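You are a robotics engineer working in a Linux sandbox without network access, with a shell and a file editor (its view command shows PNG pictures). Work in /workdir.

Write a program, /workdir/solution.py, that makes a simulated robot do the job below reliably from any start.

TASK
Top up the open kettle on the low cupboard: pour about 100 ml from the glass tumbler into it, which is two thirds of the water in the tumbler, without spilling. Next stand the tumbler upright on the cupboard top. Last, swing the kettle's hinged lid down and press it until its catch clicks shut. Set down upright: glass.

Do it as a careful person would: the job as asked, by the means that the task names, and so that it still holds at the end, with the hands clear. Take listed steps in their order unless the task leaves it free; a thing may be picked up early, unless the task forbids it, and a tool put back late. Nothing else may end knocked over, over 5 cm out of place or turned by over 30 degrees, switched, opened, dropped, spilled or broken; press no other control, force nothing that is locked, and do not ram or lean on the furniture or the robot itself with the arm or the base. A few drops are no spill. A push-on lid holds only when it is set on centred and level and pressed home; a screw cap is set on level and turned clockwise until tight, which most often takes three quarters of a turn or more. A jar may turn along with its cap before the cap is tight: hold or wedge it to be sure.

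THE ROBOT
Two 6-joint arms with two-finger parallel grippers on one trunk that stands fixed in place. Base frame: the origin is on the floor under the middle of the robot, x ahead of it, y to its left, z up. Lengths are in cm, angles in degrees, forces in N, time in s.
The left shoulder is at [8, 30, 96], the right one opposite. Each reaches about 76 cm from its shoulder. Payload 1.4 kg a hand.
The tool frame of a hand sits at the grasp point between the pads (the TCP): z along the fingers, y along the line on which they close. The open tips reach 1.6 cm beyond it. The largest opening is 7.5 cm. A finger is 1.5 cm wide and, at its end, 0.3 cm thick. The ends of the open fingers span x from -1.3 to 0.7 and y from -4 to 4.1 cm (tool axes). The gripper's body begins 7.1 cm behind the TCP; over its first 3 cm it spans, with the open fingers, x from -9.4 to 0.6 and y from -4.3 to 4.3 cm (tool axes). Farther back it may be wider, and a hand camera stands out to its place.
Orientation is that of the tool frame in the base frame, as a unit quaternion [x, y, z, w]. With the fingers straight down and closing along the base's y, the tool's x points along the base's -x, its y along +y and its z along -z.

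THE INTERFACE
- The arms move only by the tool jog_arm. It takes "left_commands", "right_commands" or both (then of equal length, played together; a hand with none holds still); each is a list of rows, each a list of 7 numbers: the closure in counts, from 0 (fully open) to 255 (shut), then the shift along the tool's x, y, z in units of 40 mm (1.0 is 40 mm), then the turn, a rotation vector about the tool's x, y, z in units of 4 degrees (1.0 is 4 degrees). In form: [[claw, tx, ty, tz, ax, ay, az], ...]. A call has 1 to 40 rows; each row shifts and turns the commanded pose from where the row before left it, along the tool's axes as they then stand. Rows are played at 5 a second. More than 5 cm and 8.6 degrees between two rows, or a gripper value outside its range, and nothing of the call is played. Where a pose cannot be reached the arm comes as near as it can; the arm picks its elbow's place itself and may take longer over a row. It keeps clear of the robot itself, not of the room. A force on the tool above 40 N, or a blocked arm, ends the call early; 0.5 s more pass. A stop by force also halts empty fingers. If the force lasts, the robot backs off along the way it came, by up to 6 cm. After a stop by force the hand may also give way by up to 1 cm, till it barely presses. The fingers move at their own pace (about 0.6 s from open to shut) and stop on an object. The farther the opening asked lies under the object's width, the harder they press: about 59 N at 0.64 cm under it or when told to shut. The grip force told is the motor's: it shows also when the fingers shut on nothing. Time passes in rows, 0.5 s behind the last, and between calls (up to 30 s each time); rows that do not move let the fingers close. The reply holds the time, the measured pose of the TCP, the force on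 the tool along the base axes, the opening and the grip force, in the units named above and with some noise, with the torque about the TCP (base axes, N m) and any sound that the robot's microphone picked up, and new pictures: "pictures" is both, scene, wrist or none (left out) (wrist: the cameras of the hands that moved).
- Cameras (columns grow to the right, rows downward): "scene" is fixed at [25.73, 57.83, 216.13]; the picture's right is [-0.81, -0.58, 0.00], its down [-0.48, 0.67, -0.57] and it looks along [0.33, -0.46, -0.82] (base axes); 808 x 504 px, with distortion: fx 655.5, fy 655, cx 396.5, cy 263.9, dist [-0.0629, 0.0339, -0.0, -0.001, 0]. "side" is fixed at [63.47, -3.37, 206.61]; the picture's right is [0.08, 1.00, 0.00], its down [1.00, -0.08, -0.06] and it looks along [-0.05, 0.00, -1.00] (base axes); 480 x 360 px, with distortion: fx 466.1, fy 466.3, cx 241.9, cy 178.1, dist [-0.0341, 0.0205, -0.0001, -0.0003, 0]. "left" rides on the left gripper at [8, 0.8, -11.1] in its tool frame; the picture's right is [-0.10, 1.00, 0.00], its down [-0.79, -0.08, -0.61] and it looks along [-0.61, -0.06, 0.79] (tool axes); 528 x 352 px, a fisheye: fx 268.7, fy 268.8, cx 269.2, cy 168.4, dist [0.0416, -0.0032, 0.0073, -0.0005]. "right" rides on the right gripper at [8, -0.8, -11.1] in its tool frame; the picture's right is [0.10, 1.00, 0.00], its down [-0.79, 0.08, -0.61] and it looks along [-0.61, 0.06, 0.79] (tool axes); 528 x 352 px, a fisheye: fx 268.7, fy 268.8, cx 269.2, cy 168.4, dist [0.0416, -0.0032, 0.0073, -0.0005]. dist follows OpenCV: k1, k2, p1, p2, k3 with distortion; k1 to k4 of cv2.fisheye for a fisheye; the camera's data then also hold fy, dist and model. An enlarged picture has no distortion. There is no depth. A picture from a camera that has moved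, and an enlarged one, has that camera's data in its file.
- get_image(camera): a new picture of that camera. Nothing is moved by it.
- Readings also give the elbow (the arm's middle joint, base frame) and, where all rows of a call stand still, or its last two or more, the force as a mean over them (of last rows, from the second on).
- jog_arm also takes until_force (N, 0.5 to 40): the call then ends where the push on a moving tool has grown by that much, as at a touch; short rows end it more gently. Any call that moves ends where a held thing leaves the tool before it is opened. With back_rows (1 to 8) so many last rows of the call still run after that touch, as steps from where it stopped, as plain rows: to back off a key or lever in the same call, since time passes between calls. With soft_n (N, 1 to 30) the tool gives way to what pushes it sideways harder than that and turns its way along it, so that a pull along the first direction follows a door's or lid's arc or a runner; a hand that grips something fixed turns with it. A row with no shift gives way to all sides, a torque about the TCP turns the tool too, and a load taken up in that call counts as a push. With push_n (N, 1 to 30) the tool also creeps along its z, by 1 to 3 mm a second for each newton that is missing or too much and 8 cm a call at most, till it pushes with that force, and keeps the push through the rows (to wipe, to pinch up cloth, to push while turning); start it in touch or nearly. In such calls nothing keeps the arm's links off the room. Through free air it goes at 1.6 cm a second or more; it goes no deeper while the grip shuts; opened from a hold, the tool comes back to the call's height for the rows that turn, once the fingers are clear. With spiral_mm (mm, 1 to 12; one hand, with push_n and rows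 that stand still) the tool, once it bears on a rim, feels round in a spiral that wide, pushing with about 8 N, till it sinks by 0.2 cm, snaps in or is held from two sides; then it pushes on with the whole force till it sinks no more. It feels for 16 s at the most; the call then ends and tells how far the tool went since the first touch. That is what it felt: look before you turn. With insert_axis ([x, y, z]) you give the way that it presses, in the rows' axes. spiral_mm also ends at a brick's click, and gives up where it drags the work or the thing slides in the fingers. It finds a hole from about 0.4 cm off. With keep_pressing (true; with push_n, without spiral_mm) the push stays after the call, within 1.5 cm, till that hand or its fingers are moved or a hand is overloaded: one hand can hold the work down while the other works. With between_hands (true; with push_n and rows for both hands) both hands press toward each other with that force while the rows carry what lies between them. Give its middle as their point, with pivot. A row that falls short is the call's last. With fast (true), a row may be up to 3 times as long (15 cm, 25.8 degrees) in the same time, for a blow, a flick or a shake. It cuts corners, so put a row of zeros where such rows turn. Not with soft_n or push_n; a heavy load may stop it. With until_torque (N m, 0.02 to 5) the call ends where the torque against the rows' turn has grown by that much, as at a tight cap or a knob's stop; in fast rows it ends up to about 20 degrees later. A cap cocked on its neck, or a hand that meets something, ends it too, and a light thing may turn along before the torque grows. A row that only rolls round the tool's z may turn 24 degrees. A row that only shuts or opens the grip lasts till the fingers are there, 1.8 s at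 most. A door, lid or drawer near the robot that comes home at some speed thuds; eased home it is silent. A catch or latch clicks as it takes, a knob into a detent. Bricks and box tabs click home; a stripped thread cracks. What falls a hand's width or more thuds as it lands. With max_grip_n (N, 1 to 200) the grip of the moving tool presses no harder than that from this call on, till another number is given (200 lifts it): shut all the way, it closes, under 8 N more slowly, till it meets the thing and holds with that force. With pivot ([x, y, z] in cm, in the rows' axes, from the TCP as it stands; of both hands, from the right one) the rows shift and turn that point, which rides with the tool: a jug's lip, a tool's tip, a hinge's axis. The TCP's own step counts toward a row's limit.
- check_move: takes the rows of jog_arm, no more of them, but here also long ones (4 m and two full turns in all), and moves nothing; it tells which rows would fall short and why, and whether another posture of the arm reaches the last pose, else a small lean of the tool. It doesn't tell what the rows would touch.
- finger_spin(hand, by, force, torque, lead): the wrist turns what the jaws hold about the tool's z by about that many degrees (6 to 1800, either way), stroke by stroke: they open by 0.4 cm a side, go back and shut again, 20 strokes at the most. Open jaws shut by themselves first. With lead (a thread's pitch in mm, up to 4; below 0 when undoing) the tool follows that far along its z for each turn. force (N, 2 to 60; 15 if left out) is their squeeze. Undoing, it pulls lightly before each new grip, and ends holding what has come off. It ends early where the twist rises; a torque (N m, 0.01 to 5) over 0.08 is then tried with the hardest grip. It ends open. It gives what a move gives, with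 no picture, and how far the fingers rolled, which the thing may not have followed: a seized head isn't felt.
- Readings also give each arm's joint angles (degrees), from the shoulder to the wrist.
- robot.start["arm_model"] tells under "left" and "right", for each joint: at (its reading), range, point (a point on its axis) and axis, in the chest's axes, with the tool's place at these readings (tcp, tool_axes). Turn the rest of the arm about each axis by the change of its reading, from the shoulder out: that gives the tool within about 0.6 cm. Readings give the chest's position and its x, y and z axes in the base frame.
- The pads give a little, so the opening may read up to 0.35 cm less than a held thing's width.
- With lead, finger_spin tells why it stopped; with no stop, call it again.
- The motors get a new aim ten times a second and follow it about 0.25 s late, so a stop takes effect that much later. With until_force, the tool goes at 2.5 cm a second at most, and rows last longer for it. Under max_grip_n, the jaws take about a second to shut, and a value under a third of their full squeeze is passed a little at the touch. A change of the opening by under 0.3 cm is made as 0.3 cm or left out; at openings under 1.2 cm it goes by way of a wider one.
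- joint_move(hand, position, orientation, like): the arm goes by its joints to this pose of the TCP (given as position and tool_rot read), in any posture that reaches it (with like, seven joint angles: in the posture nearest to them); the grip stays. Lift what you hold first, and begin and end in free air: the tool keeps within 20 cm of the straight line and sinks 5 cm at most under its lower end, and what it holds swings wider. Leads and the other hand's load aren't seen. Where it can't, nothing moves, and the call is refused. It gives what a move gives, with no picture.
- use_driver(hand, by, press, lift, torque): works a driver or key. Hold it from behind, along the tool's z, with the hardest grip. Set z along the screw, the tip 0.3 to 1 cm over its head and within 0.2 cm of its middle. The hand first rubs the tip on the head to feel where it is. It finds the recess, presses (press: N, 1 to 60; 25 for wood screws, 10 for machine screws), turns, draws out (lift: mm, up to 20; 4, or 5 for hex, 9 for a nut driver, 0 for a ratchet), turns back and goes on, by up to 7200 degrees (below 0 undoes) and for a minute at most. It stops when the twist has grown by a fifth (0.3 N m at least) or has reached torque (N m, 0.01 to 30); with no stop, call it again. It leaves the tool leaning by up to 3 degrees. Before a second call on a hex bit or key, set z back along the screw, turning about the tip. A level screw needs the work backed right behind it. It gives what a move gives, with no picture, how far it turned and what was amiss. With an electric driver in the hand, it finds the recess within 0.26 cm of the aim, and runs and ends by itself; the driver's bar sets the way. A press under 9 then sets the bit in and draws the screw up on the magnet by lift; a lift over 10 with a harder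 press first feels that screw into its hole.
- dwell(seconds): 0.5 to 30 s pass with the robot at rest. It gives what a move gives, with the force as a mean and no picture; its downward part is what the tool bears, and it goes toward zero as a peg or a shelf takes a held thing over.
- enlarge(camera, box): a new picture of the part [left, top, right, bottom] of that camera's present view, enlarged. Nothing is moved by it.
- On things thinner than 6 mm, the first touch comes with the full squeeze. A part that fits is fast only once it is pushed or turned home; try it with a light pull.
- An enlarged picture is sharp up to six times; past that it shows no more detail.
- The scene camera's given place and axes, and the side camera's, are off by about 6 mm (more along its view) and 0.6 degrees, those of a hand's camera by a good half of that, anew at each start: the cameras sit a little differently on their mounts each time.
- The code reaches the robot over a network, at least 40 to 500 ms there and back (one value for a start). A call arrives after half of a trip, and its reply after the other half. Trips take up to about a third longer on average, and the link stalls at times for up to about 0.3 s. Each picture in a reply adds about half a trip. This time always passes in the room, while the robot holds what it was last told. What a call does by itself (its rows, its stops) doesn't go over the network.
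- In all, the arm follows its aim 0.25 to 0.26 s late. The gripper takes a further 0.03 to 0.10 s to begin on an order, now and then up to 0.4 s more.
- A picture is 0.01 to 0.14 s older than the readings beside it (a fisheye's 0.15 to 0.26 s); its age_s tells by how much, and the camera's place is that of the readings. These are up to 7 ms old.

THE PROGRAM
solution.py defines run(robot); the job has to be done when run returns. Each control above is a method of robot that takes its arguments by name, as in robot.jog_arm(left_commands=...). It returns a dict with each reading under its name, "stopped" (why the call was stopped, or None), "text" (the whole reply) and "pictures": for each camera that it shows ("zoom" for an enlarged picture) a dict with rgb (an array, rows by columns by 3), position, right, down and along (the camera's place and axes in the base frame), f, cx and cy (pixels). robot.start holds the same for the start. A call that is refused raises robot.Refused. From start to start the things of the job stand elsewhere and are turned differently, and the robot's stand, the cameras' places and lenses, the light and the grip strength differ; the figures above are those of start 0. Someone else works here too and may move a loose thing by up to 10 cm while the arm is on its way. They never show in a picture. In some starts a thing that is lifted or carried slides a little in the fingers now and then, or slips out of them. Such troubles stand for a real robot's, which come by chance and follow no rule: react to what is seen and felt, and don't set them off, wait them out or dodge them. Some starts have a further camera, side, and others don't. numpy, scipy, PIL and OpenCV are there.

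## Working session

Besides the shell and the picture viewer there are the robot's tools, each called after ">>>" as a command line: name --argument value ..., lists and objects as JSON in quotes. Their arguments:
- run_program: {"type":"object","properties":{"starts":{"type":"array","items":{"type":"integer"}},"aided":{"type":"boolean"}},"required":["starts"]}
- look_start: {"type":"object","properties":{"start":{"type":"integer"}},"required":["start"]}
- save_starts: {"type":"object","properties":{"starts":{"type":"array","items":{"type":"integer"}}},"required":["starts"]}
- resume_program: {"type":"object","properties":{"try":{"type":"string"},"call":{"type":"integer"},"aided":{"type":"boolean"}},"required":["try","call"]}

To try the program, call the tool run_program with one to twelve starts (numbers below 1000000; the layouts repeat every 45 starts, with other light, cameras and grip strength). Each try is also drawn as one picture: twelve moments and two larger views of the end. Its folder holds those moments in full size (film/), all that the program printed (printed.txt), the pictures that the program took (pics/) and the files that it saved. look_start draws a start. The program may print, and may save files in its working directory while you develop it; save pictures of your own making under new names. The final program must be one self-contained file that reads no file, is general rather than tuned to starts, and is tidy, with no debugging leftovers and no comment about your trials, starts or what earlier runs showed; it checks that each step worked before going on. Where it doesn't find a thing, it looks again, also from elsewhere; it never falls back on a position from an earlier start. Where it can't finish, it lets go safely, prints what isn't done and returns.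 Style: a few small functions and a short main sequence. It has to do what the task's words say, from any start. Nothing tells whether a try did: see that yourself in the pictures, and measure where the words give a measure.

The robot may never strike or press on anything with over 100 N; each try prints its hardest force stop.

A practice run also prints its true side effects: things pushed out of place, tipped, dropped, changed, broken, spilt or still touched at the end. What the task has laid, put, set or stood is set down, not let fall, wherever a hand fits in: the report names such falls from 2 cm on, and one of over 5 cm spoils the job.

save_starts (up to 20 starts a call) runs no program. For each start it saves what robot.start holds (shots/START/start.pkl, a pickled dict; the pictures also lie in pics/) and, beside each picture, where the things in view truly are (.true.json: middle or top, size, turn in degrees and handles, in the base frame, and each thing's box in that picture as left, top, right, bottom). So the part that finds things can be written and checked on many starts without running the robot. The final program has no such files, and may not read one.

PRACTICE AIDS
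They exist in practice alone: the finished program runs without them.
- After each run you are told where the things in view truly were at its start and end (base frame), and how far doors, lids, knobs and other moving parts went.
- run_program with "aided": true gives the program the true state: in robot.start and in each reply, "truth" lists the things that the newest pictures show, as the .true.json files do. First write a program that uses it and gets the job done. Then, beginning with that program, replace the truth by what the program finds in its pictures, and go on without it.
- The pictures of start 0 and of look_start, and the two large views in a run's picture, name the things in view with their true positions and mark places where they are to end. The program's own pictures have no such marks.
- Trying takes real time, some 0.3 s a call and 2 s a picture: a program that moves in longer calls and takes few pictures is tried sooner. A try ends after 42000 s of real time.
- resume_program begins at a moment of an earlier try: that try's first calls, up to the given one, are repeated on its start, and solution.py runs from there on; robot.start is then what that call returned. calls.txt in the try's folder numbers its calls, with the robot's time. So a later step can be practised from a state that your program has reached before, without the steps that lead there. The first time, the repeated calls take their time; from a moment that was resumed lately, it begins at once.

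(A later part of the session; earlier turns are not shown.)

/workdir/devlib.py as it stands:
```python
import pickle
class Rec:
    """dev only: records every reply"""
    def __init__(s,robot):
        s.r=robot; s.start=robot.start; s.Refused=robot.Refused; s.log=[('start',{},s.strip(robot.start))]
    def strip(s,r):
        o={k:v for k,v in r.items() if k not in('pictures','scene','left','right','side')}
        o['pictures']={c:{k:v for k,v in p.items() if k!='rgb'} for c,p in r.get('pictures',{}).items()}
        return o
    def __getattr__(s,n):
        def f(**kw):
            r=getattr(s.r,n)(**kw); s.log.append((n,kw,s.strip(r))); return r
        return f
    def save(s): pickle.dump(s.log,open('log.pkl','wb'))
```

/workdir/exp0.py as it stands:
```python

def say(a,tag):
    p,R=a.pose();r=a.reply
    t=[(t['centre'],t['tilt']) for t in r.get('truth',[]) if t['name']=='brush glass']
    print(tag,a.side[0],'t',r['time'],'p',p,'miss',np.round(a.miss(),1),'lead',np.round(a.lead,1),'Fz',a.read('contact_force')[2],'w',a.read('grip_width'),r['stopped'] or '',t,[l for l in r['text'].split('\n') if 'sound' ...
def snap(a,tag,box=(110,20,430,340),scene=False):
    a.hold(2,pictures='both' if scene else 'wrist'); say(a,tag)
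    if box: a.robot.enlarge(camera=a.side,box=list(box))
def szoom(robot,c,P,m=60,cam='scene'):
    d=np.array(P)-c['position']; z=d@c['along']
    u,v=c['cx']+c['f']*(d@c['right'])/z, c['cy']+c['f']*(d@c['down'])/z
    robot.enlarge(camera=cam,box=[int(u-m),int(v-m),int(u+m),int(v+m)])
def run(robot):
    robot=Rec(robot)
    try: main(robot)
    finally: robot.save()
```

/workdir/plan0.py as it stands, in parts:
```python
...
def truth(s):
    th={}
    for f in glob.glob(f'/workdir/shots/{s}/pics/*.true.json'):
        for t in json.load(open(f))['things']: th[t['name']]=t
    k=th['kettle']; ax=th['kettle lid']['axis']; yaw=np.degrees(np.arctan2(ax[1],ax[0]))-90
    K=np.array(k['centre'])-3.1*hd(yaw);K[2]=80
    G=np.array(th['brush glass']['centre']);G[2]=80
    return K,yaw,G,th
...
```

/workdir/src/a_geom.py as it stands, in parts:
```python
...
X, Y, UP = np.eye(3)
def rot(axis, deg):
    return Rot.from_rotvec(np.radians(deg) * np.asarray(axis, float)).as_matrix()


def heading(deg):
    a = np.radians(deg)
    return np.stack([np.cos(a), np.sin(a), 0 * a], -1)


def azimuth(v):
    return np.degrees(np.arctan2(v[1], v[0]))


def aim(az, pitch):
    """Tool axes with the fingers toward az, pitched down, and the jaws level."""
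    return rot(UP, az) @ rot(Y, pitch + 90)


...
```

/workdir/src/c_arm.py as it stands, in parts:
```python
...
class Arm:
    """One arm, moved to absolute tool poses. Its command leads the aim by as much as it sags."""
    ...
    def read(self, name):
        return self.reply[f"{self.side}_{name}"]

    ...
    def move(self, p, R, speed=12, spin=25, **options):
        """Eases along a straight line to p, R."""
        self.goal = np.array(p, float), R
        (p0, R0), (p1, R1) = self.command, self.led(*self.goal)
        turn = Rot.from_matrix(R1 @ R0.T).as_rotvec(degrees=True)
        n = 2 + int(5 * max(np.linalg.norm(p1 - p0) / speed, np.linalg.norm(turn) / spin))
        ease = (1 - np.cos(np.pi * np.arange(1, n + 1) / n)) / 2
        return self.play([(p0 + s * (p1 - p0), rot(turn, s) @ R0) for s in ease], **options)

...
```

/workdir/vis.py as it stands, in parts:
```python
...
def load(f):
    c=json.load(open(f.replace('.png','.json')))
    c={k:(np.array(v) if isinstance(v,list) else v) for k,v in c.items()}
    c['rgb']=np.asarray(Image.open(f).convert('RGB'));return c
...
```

View /workdir/pics/m.png

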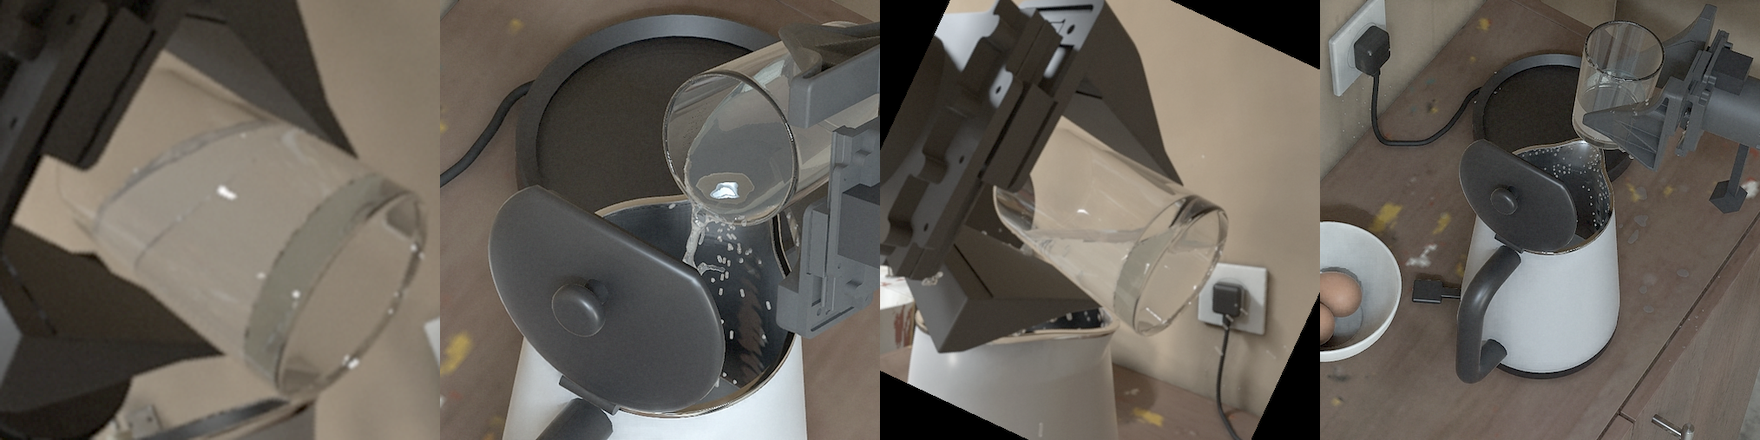

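```bash
cd /workdir
cat > exp3.py <<'E'
def main(robot):
    th={t['name']:t for t in robot.start['truth']}
    G=np.array(th['brush glass']['centre'])-5*UP
    yaw=th['kettle']['yaw'];K=np.array(th['kettle']['centre'])-3.1*heading(yaw)-9.8*UP
    L,Rr=Arm(robot,'left'),Arm(robot,'right')
    Rr.move([26,-36,88],aim(-15,70),20,40)
    L.move([26,36,88],aim(15,70),20,40,pictures='scene')
    c=robot.start['pictures']['scene']
    szoom(robot,c,(K+G)/2+10*UP,75);szoom(robot,c,G+5*UP,42)
    az=azimuth(G-L.shoulder);R=aim(az,30)
    L.move(G+[0,0,13]-17*heading(az),aim(az,45),20,40); snap(L,'far')
    p=G+[0,0,6]-7*heading(az);L.move(p,R);snap(L,'near')
    p=G+[0,0,4]-19*heading(az);L.move(p,R);L.move(p+4*heading(az),aim(az,0));snap(L,'low')
    L.move(p+10*UP,R);L.move([30,36,95],aim(15,60),20,40)
    az=azimuth(K-Rr.shoulder)
    Rr.move(K+24*UP-24*heading(az),aim(az,30),20,40);snap(Rr,'kettle',None)
    s=-1 if -135<yaw<-45 else 1
    phi,A=60*s,az+65*s
    tool=lambda t: rot(UP,A)@rot(Y,t)@rot(UP,-phi)@aim(0,0)
    p=K+26*UP-9*heading(A)-(9 if abs(yaw)>150 else 2)*heading(az)
    Rr.move(p-10*heading(az),tool(0),20,40);Rr.move(p,tool(42));snap(Rr,'ready',None)
E
cat src/a_geom.py src/c_arm.py devlib.py exp0.py exp3.py > solution.py; sed -i 's/^    print(tag,a.side\[0\].*/    pass/' solution.py
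```

```text
(no output)
```

>>> run_program --starts '[1,2,4,6,7,13,14,19,23,25]' --aided true

```text
start 1: the program crashed; ended at 4 s after 5 calls; force stops 0; side effects: none; picture: runs/009_start1/film.png
truly, at the start (base frame, cm): brush glass middle [64.8, 12.8, 85.0], turned -137.0 degrees; kettle middle [62.7, -9.0, 89.8], turned 83.0 degrees; low cupboard top top [74.8, -10.0, 80.0], turned -90.0 degrees; kettle lid middle [62.9, -6.8, 105.6], turned to 81.9 degrees (shut 0.0, open 82.0); kettle base middle [78.0, -35.2, 81.1], turned -90.0 degrees; kettle switch middle [72.6, -7.8, 82.2], turned to -0.0 degrees (shut 0.0, open 14.0)
truly, at the end (base frame, cm): brush glass middle [64.8, 12.8, 85.0], turned -137.0 degrees; kettle middle [62.7, -9.0, 89.8], turned 83.0 degrees; low cupboard top top [74.8, -10.0, 80.0], turned -90.0 degrees; kettle lid middle [62.9, -6.8, 105.6], turned to 81.9 degrees (shut 0.0, open 82.0)
truly, parts that move: kettle lid turns from 0 (shut) to 82 (open) degrees: 81.9 at the start, 81.9 to 81.9 on the way, 81.9 at the end; kettle switch turns from 0 (shut) to 14 (open) degrees: -0 at the start, -0 to -0 on the way, -0 at the end
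Traceback (most recent call last):
  File "solution.py", line 177, in run
    try: main(robot)
         ~~~~^^^^^^^
  File "solution.py", line 189, in main
    L.move(G+[0,0,13]-17*heading(az),aim(az,45),20,40); snap(L,'far')
    ~~~~~~^^^^^^^^^^^^^^^^^^^^^^^^^^^^^^^^^^^^^^^^^^^^
  File "solution.py", line 127, in move
    return self.play([(p0 + s * (p1 - p0), rot(turn, s) @ R0) for s in ease], **options)
           ~~~~~~~~~^^^^^^^^^^^^^^^^^^^^^^^^^^^^^^^^^^^^^^^^^^^^^^^^^^^^^^^^^^^^^^^^^^^^
  File "solution.py", line 111, in play
    self.reply = self.robot.jog_arm(**{self.side + "_commands": rows}, **options)
                 ~~~~~~~~~~~~~~~~~~^^^^^^^^^^^^^^^^^^^^^^^^^^^^^^^^^^^^^^^^^^^^^^
  File "solution.py", line 160, in f
    r=getattr(s.r,n)(**kw); s.log.append((n,kw,s.strip(r))); return r
Refused: row 5 steps farther than a row can; nothing moved

start 2: the program crashed; ended at 4 s after 5 calls; force stops 0; side effects: none; picture: runs/009_start2/film.png
truly, at the start (base frame, cm): brush glass middle [62.0, 12.6, 85.0], turned 12.0 degrees; kettle middle [65.5, -5.5, 89.8], turned -88.0 degrees; low cupboard top top [74.8, -5.0, 80.0], turned -90.0 degrees; kettle lid middle [65.7, -7.7, 105.6], turned to 81.9 degrees (shut 0.0, open 82.0); kettle switch middle [56.0, -8.3, 82.2], turned to -0.0 degrees (shut 0.0, open 14.0); kettle base middle [78.0, -30.2, 81.1], turned -90.0 degrees
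truly, at the end (base frame, cm): brush glass middle [62.0, 12.6, 85.0], turned 12.0 degrees; kettle middle [65.5, -5.5, 89.8], turned -88.0 degrees; low cupboard top top [74.8, -5.0, 80.0], turned -90.0 degrees; kettle lid middle [65.7, -7.7, 105.6], turned to 81.9 degrees (shut 0.0, open 82.0); kettle switch middle [56.0, -8.3, 82.2], turned to -0.0 degrees (shut 0.0, open 14.0)
truly, parts that move: kettle lid turns from 0 (shut) to 82 (open) degrees: 81.9 at the start, 81.9 to 81.9 on the way, 81.9 at the end; kettle switch turns from 0 (shut) to 14 (open) degrees: -0 at the start, -0 to -0 on the way, -0 at the end
Traceback (most recent call last):
  File "solution.py", line 177, in run
    try: main(robot)
         ~~~~^^^^^^^
  File "solution.py", line 189, in main
    L.move(G+[0,0,13]-17*heading(az),aim(az,45),20,40); snap(L,'far')
    ~~~~~~^^^^^^^^^^^^^^^^^^^^^^^^^^^^^^^^^^^^^^^^^^^^
  File "solution.py", line 127, in move
    return self.play([(p0 + s * (p1 - p0), rot(turn, s) @ R0) for s in ease], **options)
           ~~~~~~~~~^^^^^^^^^^^^^^^^^^^^^^^^^^^^^^^^^^^^^^^^^^^^^^^^^^^^^^^^^^^^^^^^^^^^
  File "solution.py", line 111, in play
    self.reply = self.robot.jog_arm(**{self.side + "_commands": rows}, **options)
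                 ~~~~~~~~~~~~~~~~~~^^^^^^^^^^^^^^^^^^^^^^^^^^^^^^^^^^^^^^^^^^^^^^
  File "solution.py", line 160, in f
    r=getattr(s.r,n)(**kw); s.log.append((n,kw,s.strip(r))); return r
Refused: row 4 steps farther than a row can; nothing moved

start 4: the program crashed; ended at 5 s after 5 calls; force stops 0; side effects: none; picture: runs/009_start4/film.png
truly, at the start (base frame, cm): brush glass middle [53.4, 10.8, 85.0], turned -174.0 degrees; kettle middle [60.4, -8.7, 89.8], turned 83.0 degrees; low cupboard top top [69.8, -10.0, 80.0], turned -90.0 degrees; kettle lid middle [60.6, -6.5, 105.6], turned to 81.9 degrees (shut 0.0, open 82.0); kettle base middle [73.0, -35.2, 81.1], turned -90.0 degrees; kettle switch middle [70.3, -7.6, 82.2], turned to -0.0 degrees (shut 0.0, open 14.0)
truly, at the end (base frame, cm): brush glass middle [53.4, 10.8, 85.0], turned -174.0 degrees; kettle middle [60.4, -8.7, 89.8], turned 83.0 degrees; low cupboard top top [69.8, -10.0, 80.0], turned -90.0 degrees; kettle lid middle [60.6, -6.5, 105.6], turned to 81.9 degrees (shut 0.0, open 82.0)
truly, parts that move: kettle lid turns from 0 (shut) to 82 (open) degrees: 81.9 at the start, 81.9 to 81.9 on the way, 81.9 at the end; kettle switch turns from 0 (shut) to 14 (open) degrees: -0 at the start, -0 to -0 on the way, -0 at the end
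Traceback (most recent call last):
  File "solution.py", line 177, in run
    try: main(robot)
         ~~~~^^^^^^^
  File "solution.py", line 189, in main
    L.move(G+[0,0,13]-17*heading(az),aim(az,45),20,40); snap(L,'far')
    ~~~~~~^^^^^^^^^^^^^^^^^^^^^^^^^^^^^^^^^^^^^^^^^^^^
  File "solution.py", line 127, in move
    return self.play([(p0 + s * (p1 - p0), rot(turn, s) @ R0) for s in ease], **options)
           ~~~~~~~~~^^^^^^^^^^^^^^^^^^^^^^^^^^^^^^^^^^^^^^^^^^^^^^^^^^^^^^^^^^^^^^^^^^^^
  File "solution.py", line 111, in play
    self.reply = self.robot.jog_arm(**{self.side + "_commands": rows}, **options)
                 ~~~~~~~~~~~~~~~~~~^^^^^^^^^^^^^^^^^^^^^^^^^^^^^^^^^^^^^^^^^^^^^^
  File "solution.py", line 160, in f
    r=getattr(s.r,n)(**kw); s.log.append((n,kw,s.strip(r))); return r
Refused: row 3 steps farther than a row can; nothing moved

start 6: the program crashed; ended at 21 s after 16 calls; force stops 0; side effects: none; picture: runs/009_start6/film.png
truly, at the start (base frame, cm): brush glass middle [56.5, 22.6, 85.0], turned -13.0 degrees; kettle middle [58.4, -10.4, 89.8], turned 177.0 degrees; low cupboard top top [69.8, -5.0, 80.0], turned -90.0 degrees; kettle lid middle [56.2, -10.4, 105.6], turned to 81.9 degrees (shut 0.0, open 82.0); kettle base middle [73.0, -30.2, 81.1], turned -90.0 degrees; kettle switch middle [56.5, -0.7, 82.2], turned to -0.0 degrees (shut 0.0, open 14.0)
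truly, at the end (base frame, cm): brush glass middle [56.5, 22.6, 85.0], turned -13.0 degrees; kettle middle [58.4, -10.4, 89.8], turned 177.0 degrees; low cupboard top top [69.8, -5.0, 80.0], turned -90.0 degrees; kettle lid middle [56.2, -10.4, 105.6], turned to 81.9 degrees (shut 0.0, open 82.0); kettle switch middle [56.5, -0.7, 82.2], turned to -0.0 degrees (shut 0.0, open 14.0)
truly, parts that move: kettle lid turns from 0 (shut) to 82 (open) degrees: 81.9 at the start, 81.9 to 81.9 on the way, 81.9 at the end; kettle switch turns from 0 (shut) to 14 (open) degrees: -0 at the start, -0 to -0 on the way, -0 at the end; soap pump slides from 0 (shut) to 13 (open) mm: -0 at the start, -0 to -0 on the way, -0 at the end; left low cupboard door turns from 0 (shut) to 108 (open) degrees: 0 at the start, 0 to 0 on the way, 0 at the end
Traceback (most recent call last):
  File "solution.py", line 177, in run
    try: main(robot)
         ~~~~^^^^^^^
  File "solution.py", line 192, in main
    L.move(p+10*UP,R);L.move([30,36,95],aim(15,60),20,40)
                      ~~~~~~^^^^^^^^^^^^^^^^^^^^^^^^^^^^^
  File "solution.py", line 127, in move
    return self.play([(p0 + s * (p1 - p0), rot(turn, s) @ R0) for s in ease], **options)
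           ~~~~~~~~~^^^^^^^^^^^^^^^^^^^^^^^^^^^^^^^^^^^^^^^^^^^^^^^^^^^^^^^^^^^^^^^^^^^^
  File "solution.py", line 111, in play
    self.reply = self.robot.jog_arm(**{self.side + "_commands": rows}, **options)
                 ~~~~~~~~~~~~~~~~~~^^^^^^^^^^^^^^^^^^^^^^^^^^^^^^^^^^^^^^^^^^^^^^
  File "solution.py", line 160, in f
    r=getattr(s.r,n)(**kw); s.log.append((n,kw,s.strip(r))); return r
Refused: row 3 steps farther than a row can; nothing moved

start 7: the program crashed; ended at 4 s after 5 calls; force stops 0; side effects: none; picture: runs/009_start7/film.png
truly, at the start (base frame, cm): brush glass middle [67.8, 17.4, 85.0], turned 166.0 degrees; kettle middle [66.7, -6.3, 89.8], turned -94.0 degrees; low cupboard top top [79.8, -10.0, 80.0], turned -90.0 degrees; kettle lid middle [66.6, -8.5, 105.6], turned to 81.9 degrees (shut 0.0, open 82.0); kettle switch middle [56.9, -8.0, 82.2], turned to -0.0 degrees (shut 0.0, open 14.0); kettle base middle [83.0, -35.2, 81.1], turned -90.0 degrees
truly, at the end (base frame, cm): brush glass middle [67.8, 17.4, 85.0], turned 166.0 degrees; kettle middle [66.7, -6.3, 89.8], turned -94.0 degrees; low cupboard top top [79.8, -10.0, 80.0], turned -90.0 degrees; kettle lid middle [66.6, -8.5, 105.6], turned to 81.9 degrees (shut 0.0, open 82.0); kettle switch middle [56.9, -8.0, 82.2], turned to -0.0 degrees (shut 0.0, open 14.0)
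truly, parts that move: kettle lid turns from 0 (shut) to 82 (open) degrees: 81.9 at the start, 81.9 to 81.9 on the way, 81.9 at the end; kettle switch turns from 0 (shut) to 14 (open) degrees: -0 at the start, -0 to -0 on the way, -0 at the end
Traceback (most recent call last):
  File "solution.py", line 177, in run
    try: main(robot)
         ~~~~^^^^^^^
  File "solution.py", line 189, in main
    L.move(G+[0,0,13]-17*heading(az),aim(az,45),20,40); snap(L,'far')
    ~~~~~~^^^^^^^^^^^^^^^^^^^^^^^^^^^^^^^^^^^^^^^^^^^^
  File "solution.py", line 127, in move
    return self.play([(p0 + s * (p1 - p0), rot(turn, s) @ R0) for s in ease], **options)
           ~~~~~~~~~^^^^^^^^^^^^^^^^^^^^^^^^^^^^^^^^^^^^^^^^^^^^^^^^^^^^^^^^^^^^^^^^^^^^
  File "solution.py", line 111, in play
    self.reply = self.robot.jog_arm(**{self.side + "_commands": rows}, **options)
                 ~~~~~~~~~~~~~~~~~~^^^^^^^^^^^^^^^^^^^^^^^^^^^^^^^^^^^^^^^^^^^^^^
  File "solution.py", line 160, in f
    r=getattr(s.r,n)(**kw); s.log.append((n,kw,s.strip(r))); return r
Refused: row 5 steps farther than a row can; nothing moved

start 13: the program crashed; ended at 4 s after 5 calls; force stops 0; side effects: none; picture: runs/009_start13/film.png
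truly, at the start (base frame, cm): brush glass middle [68.2, 12.2, 85.0], turned -32.0 degrees; kettle middle [67.0, -11.9, 89.8], turned 90.0 degrees; low cupboard top top [74.8, -10.0, 80.0], turned -90.0 degrees; kettle lid middle [66.9, -9.7, 105.6], turned to 81.9 degrees (shut 0.0, open 82.0); kettle base middle [78.0, -35.2, 81.1], turned -90.0 degrees; kettle switch middle [76.7, -9.5, 82.2], turned to -0.0 degrees (shut 0.0, open 14.0)
truly, at the end (base frame, cm): brush glass middle [68.2, 12.2, 85.0], turned -32.0 degrees; kettle middle [67.0, -11.9, 89.8], turned 90.0 degrees; low cupboard top top [74.8, -10.0, 80.0], turned -90.0 degrees; kettle lid middle [66.9, -9.7, 105.6], turned to 81.9 degrees (shut 0.0, open 82.0)
truly, parts that move: kettle lid turns from 0 (shut) to 82 (open) degrees: 81.9 at the start, 81.9 to 81.9 on the way, 81.9 at the end; kettle switch turns from 0 (shut) to 14 (open) degrees: -0 at the start, -0 to -0 on the way, -0 at the end
Traceback (most recent call last):
  File "solution.py", line 177, in run
    try: main(robot)
         ~~~~^^^^^^^
  File "solution.py", line 189, in main
    L.move(G+[0,0,13]-17*heading(az),aim(az,45),20,40); snap(L,'far')
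    ~~~~~~^^^^^^^^^^^^^^^^^^^^^^^^^^^^^^^^^^^^^^^^^^^^
  File "solution.py", line 127, in move
    return self.play([(p0 + s * (p1 - p0), rot(turn, s) @ R0) for s in ease], **options)
           ~~~~~~~~~^^^^^^^^^^^^^^^^^^^^^^^^^^^^^^^^^^^^^^^^^^^^^^^^^^^^^^^^^^^^^^^^^^^^
  File "solution.py", line 111, in play
    self.reply = self.robot.jog_arm(**{self.side + "_commands": rows}, **options)
                 ~~~~~~~~~~~~~~~~~~^^^^^^^^^^^^^^^^^^^^^^^^^^^^^^^^^^^^^^^^^^^^^^
  File "solution.py", line 160, in f
    r=getattr(s.r,n)(**kw); s.log.append((n,kw,s.strip(r))); return r
Refused: row 5 steps farther than a row can; nothing moved

start 14: the program crashed; ended at 26 s after 16 calls; force stops 0; side effects: none; picture: runs/009_start14/film.png
truly, at the start (base frame, cm): brush glass middle [66.7, 26.2, 85.0], turned -45.0 degrees; kettle middle [72.0, -1.9, 89.8], turned 90.0 degrees; low cupboard top top [79.8, 0.0, 80.0], turned -90.0 degrees; kettle lid middle [71.9, 0.3, 105.6], turned to 81.9 degrees (shut 0.0, open 82.0); kettle base middle [83.0, -25.2, 81.1], turned -90.0 degrees
truly, at the end (base frame, cm): brush glass middle [66.7, 26.2, 85.0], turned -45.0 degrees; kettle middle [72.0, -1.9, 89.8], turned 90.0 degrees; low cupboard top top [79.8, 0.0, 80.0], turned -90.0 degrees; kettle lid middle [71.9, 0.3, 105.6], turned to 81.9 degrees (shut 0.0, open 82.0); kettle switch middle [81.7, 0.5, 82.2], turned to -0.0 degrees (shut 0.0, open 14.0)
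truly, parts that move: kettle lid turns from 0 (shut) to 82 (open) degrees: 81.9 at the start, 81.9 to 81.9 on the way, 81.9 at the end; kettle switch turns from 0 (shut) to 14 (open) degrees: -0 at the start, -0 to -0 on the way, -0 at the end; soap pump slides from 0 (shut) to 13 (open) mm: -0 at the start, -0 to -0 on the way, -0 at the end; left low cupboard door turns from 0 (shut) to 108 (open) degrees: 0 at the start, 0 to 0 on the way, 0 at the end
Traceback (most recent call last):
  File "solution.py", line 177, in run
    try: main(robot)
         ~~~~^^^^^^^
  File "solution.py", line 192, in main
    L.move(p+10*UP,R);L.move([30,36,95],aim(15,60),20,40)
                      ~~~~~~^^^^^^^^^^^^^^^^^^^^^^^^^^^^^
  File "solution.py", line 127, in move
    return self.play([(p0 + s * (p1 - p0), rot(turn, s) @ R0) for s in ease], **options)
           ~~~~~~~~~^^^^^^^^^^^^^^^^^^^^^^^^^^^^^^^^^^^^^^^^^^^^^^^^^^^^^^^^^^^^^^^^^^^^
  File "solution.py", line 111, in play
    self.reply = self.robot.jog_arm(**{self.side + "_commands": rows}, **options)
                 ~~~~~~~~~~~~~~~~~~^^^^^^^^^^^^^^^^^^^^^^^^^^^^^^^^^^^^^^^^^^^^^^
  File "solution.py", line 160, in f
    r=getattr(s.r,n)(**kw); s.log.append((n,kw,s.strip(r))); return r
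Refused: row 3 steps farther than a row can; nothing moved

start 19: the program crashed; ended at 3 s after 5 calls; force stops 0; side effects: none; picture: runs/009_start19/film.png
truly, at the start (base frame, cm): brush glass middle [69.9, 8.1, 85.0], turned 35.0 degrees; kettle middle [63.6, -11.7, 89.8], turned 178.0 degrees; low cupboard top top [74.8, -5.0, 80.0], turned -90.0 degrees; kettle lid middle [61.4, -11.7, 105.6], turned to 81.9 degrees (shut 0.0, open 82.0); kettle switch middle [61.5, -2.0, 82.2], turned to -0.0 degrees (shut 0.0, open 14.0); kettle base middle [78.0, -30.2, 81.1], turned -90.0 degrees
truly, at the end (base frame, cm): brush glass middle [69.9, 8.1, 85.0], turned 35.0 degrees; kettle middle [63.6, -11.7, 89.8], turned 178.0 degrees; low cupboard top top [74.8, -5.0, 80.0], turned -90.0 degrees; kettle lid middle [61.4, -11.7, 105.6], turned to 81.9 degrees (shut 0.0, open 82.0)
truly, parts that move: kettle lid turns from 0 (shut) to 82 (open) degrees: 81.9 at the start, 81.9 to 81.9 on the way, 81.9 at the end; kettle switch turns from 0 (shut) to 14 (open) degrees: -0 at the start, -0 to -0 on the way, -0 at the end
Traceback (most recent call last):
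  File "solution.py", line 177, in run
    try: main(robot)
         ~~~~^^^^^^^
  File "solution.py", line 189, in main
    L.move(G+[0,0,13]-17*heading(az),aim(az,45),20,40); snap(L,'far')
    ~~~~~~^^^^^^^^^^^^^^^^^^^^^^^^^^^^^^^^^^^^^^^^^^^^
  File "solution.py", line 127, in move
    return self.play([(p0 + s * (p1 - p0), rot(turn, s) @ R0) for s in ease], **options)
           ~~~~~~~~~^^^^^^^^^^^^^^^^^^^^^^^^^^^^^^^^^^^^^^^^^^^^^^^^^^^^^^^^^^^^^^^^^^^^
  File "solution.py", line 111, in play
    self.reply = self.robot.jog_arm(**{self.side + "_commands": rows}, **options)
                 ~~~~~~~~~~~~~~~~~~^^^^^^^^^^^^^^^^^^^^^^^^^^^^^^^^^^^^^^^^^^^^^^
  File "solution.py", line 160, in f
    r=getattr(s.r,n)(**kw); s.log.append((n,kw,s.strip(r))); return r
Refused: row 6 steps farther than a row can; nothing moved

start 23: the program crashed; ended at 6 s after 5 calls; force stops 0; side effects: none; picture: runs/009_start23/film.png
truly, at the start (base frame, cm): brush glass middle [62.4, 8.3, 85.0], turned 177.0 degrees; kettle middle [67.0, -11.9, 89.8], turned 90.0 degrees; low cupboard top top [74.8, -10.0, 80.0], turned -90.0 degrees; kettle lid middle [66.9, -9.7, 105.6], turned to 81.9 degrees (shut 0.0, open 82.0); kettle base middle [78.0, -35.2, 81.1], turned -90.0 degrees; kettle switch middle [76.7, -9.5, 82.2], turned to -0.0 degrees (shut 0.0, open 14.0)
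truly, at the end (base frame, cm): brush glass middle [62.4, 8.3, 85.0], turned 177.0 degrees; kettle middle [67.0, -11.9, 89.8], turned 90.0 degrees; low cupboard top top [74.8, -10.0, 80.0], turned -90.0 degrees; kettle lid middle [66.9, -9.7, 105.6], turned to 81.9 degrees (shut 0.0, open 82.0)
truly, parts that move: kettle lid turns from 0 (shut) to 82 (open) degrees: 81.9 at the start, 81.9 to 81.9 on the way, 81.9 at the end; kettle switch turns from 0 (shut) to 14 (open) degrees: -0 at the start, -0 to -0 on the way, -0 at the end
Traceback (most recent call last):
  File "solution.py", line 177, in run
    try: main(robot)
         ~~~~^^^^^^^
  File "solution.py", line 189, in main
    L.move(G+[0,0,13]-17*heading(az),aim(az,45),20,40); snap(L,'far')
    ~~~~~~^^^^^^^^^^^^^^^^^^^^^^^^^^^^^^^^^^^^^^^^^^^^
  File "solution.py", line 127, in move
    return self.play([(p0 + s * (p1 - p0), rot(turn, s) @ R0) for s in ease], **options)
           ~~~~~~~~~^^^^^^^^^^^^^^^^^^^^^^^^^^^^^^^^^^^^^^^^^^^^^^^^^^^^^^^^^^^^^^^^^^^^
  File "solution.py", line 111, in play
    self.reply = self.robot.jog_arm(**{self.side + "_commands": rows}, **options)
                 ~~~~~~~~~~~~~~~~~~^^^^^^^^^^^^^^^^^^^^^^^^^^^^^^^^^^^^^^^^^^^^^^
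  File "solution.py", line 160, in f
    r=getattr(s.r,n)(**kw); s.log.append((n,kw,s.strip(r))); return r
Refused: row 5 steps farther than a row can; nothing moved

start 25: the program crashed; ended at 4 s after 5 calls; force stops 0; side effects: none; picture: runs/009_start25/film.png
truly, at the start (base frame, cm): brush glass middle [68.2, 13.8, 85.0], turned -81.0 degrees; kettle middle [67.0, -6.9, 89.8], turned 90.0 degrees; low cupboard top top [74.8, -5.0, 80.0], turned -90.0 degrees; kettle lid middle [66.9, -4.7, 105.6], turned to 81.9 degrees (shut 0.0, open 82.0); kettle base middle [78.0, -30.2, 81.1], turned -90.0 degrees
truly, at the end (base frame, cm): brush glass middle [68.2, 13.8, 85.0], turned -81.0 degrees; kettle middle [67.0, -6.9, 89.8], turned 90.0 degrees; low cupboard top top [74.8, -5.0, 80.0], turned -90.0 degrees; kettle lid middle [66.9, -4.7, 105.6], turned to 81.9 degrees (shut 0.0, open 82.0)
truly, parts that move: kettle lid turns from 0 (shut) to 82 (open) degrees: 81.9 at the start, 81.9 to 81.9 on the way, 81.9 at the end
Traceback (most recent call last):
  File "solution.py", line 177, in run
    try: main(robot)
         ~~~~^^^^^^^
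  File "solution.py", line 189, in main
    L.move(G+[0,0,13]-17*heading(az),aim(az,45),20,40); snap(L,'far')
    ~~~~~~^^^^^^^^^^^^^^^^^^^^^^^^^^^^^^^^^^^^^^^^^^^^
  File "solution.py", line 127, in move
    return self.play([(p0 + s * (p1 - p0), rot(turn, s) @ R0) for s in ease], **options)
           ~~~~~~~~~^^^^^^^^^^^^^^^^^^^^^^^^^^^^^^^^^^^^^^^^^^^^^^^^^^^^^^^^^^^^^^^^^^^^
  File "solution.py", line 111, in play
    self.reply = self.robot.jog_arm(**{self.side + "_commands": rows}, **options)
                 ~~~~~~~~~~~~~~~~~~^^^^^^^^^^^^^^^^^^^^^^^^^^^^^^^^^^^^^^^^^^^^^^
  File "solution.py", line 160, in f
    r=getattr(s.r,n)(**kw); s.log.append((n,kw,s.strip(r))); return r
Refused: row 4 steps farther than a row can; nothing moved
```

```bash
cd /workdir
sed -i 's|n = 2 + int(5 \* max(np.linalg.norm(p1 - p0) / speed, np.linalg.norm(turn) / spin))|n = 2 + int(5 * max(np.linalg.norm(p1 - p0) / min(speed, 15), np.linalg.norm(turn) / min(spin, 26)))|' src/c_arm.py
cat > mock.py <<'E'
"""kinematic mock: checks row limits, reach, boxes"""
import pickle,sys,runpy,copy,os,numpy as np
from scipy.spatial.transform import Rotation as Rot
from plan0 import truth
ns={};exec(open('/workdir/src/a_geom.py').read(),ns)
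class Mock:
    class Refused(Exception):pass
    def __init__(s,n):
        s.start=pickle.load(open(f'/workdir/shots/{n}/start.pkl','rb'));s.K,s.yaw,s.G,th=truth(n)
        s.start['truth']=list(th.values());s.r=copy.copy(s.start);s.n=0;s.t=0;s.worst=99;s.gap=99
        s.p={h:(np.array(s.r[h+'_position']),Rot.from_quat(s.r[h+'_tool_rot']).as_matrix()) for h in('left','right')}
    def jog_arm(s,**kw):
        s.n+=1
        for h in('left','right'):
            rows=kw.get(h+'_commands',[]);assert len(rows)<=40
            p,R=s.p[h]
            for r in rows:
                k=3 if kw.get('fast') else 1
                assert np.linalg.norm(r[1:4])*4<=5*k and np.linalg.norm(r[4:])*4<=8.6*k and 0<=r[0]<=255,r
                p=p+R@np.array(r[1:4])*4;R=R@Rot.from_rotvec(np.array(r[4:])*4,degrees=True).as_matrix()
                m=ns['spare_reach'](np.array([6,30 if h=='left' else -30,96]),p,R)
                g=ns['kettle_gap'](p+ns['HAND']@R.T,(s.K,ns['rot']([0,0,1],s.yaw)))
                if m<s.worst:s.worst,s.wn=m,s.n
                if g<s.gap:s.gap,s.gn=g,s.n
            s.t+=len(rows)*.2
            s.p[h]=p,R;s.r[h+'_position']=p.round(2).tolist();s.r[h+'_tool_rot']=Rot.from_matrix(R).as_quat().tolist()
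        s.t+=.9
        return copy.copy(s.r)
    def enlarge(s,camera,box):
        H,W=s.start['pictures'][camera]['rgb'].shape[:2];assert 0<=box[0]<box[2]<=W and 0<=box[1]<box[3]<=H,box
        return s.r
    def get_image(s,camera): return s.r
if __name__=='__main__':
    os.makedirs('/tmp/mk',exist_ok=True);os.chdir('/tmp/mk')
    for n in map(int,sys.argv[1:]):
        m=Mock(n);runpy.run_path('/workdir/solution.py')['run'](m);print(n,'calls',m.n,'t',round(m.t),'reach %.1f@%d gap %.1f@%d'%(m.worst,m.wn,m.gap,m.gn))
E
python3 - <<'E'
s=open('/workdir/exp0.py').read()
s=s.replace("    finally: robot.save()","    except Exception as e:\n        import traceback; print('CRASH',traceback.format_exc()[-300:])\n    finally: robot.save()")
open('/workdir/exp0.py','w').write(s)
E
cat src/a_geom.py src/c_arm.py devlib.py exp0.py exp3.py > solution.py; sed -i 's/^    print(tag,a.side\[0\].*/    pass/' solution.py; python3 mock.py 1 2 4 6 7 13 14 19 23 25
```

```text
1 calls 16 t 35 reach -2.8@8 gap 3.3@15
2 calls 16 t 35 reach -4.0@8 gap 2.7@15
4 calls 16 t 34 reach -8.6@8 gap 3.2@15
6 calls 16 t 34 reach -8.7@8 gap 4.1@15
7 calls 16 t 35 reach -2.0@8 gap 2.3@15
13 calls 16 t 35 reach -1.4@8 gap 3.6@15
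14 calls 16 t 35 reach -3.0@8 gap 3.6@15
19 calls 16 t 36 reach -0.2@8 gap 4.0@15
23 calls 16 t 35 reach -3.2@8 gap 3.6@15
25 calls 16 t 35 reach -1.5@8 gap 3.6@15
```

```bash
cd /workdir; sed -i '/snap(L,.low.)/d' exp3.py; sed -i 's/L.move(p+10\*UP,R);L.move/L.move(p+8*UP-8*heading(az),aim(az,40));L.move/' exp3.py; cat src/a_geom.py src/c_arm.py devlib.py exp0.py exp3.py > solution.py; sed -i 's/^    print(tag,a.side\[0\].*/    pass/' solution.py; python3 mock.py 1 2 4 6 7 13 14 19
```

```text
1 calls 13 t 29 reach 6.1@1 gap 3.3@12
2 calls 13 t 28 reach 5.6@2 gap 2.7@12
4 calls 13 t 28 reach 5.8@2 gap 3.2@12
6 calls 13 t 27 reach 5.8@2 gap 4.1@12
7 calls 13 t 29 reach 6.0@2 gap 2.3@12
13 calls 13 t 29 reach 6.0@2 gap 3.6@12
14 calls 13 t 29 reach 4.7@12 gap 3.6@12
19 calls 13 t 29 reach 6.0@1 gap 4.0@12
```

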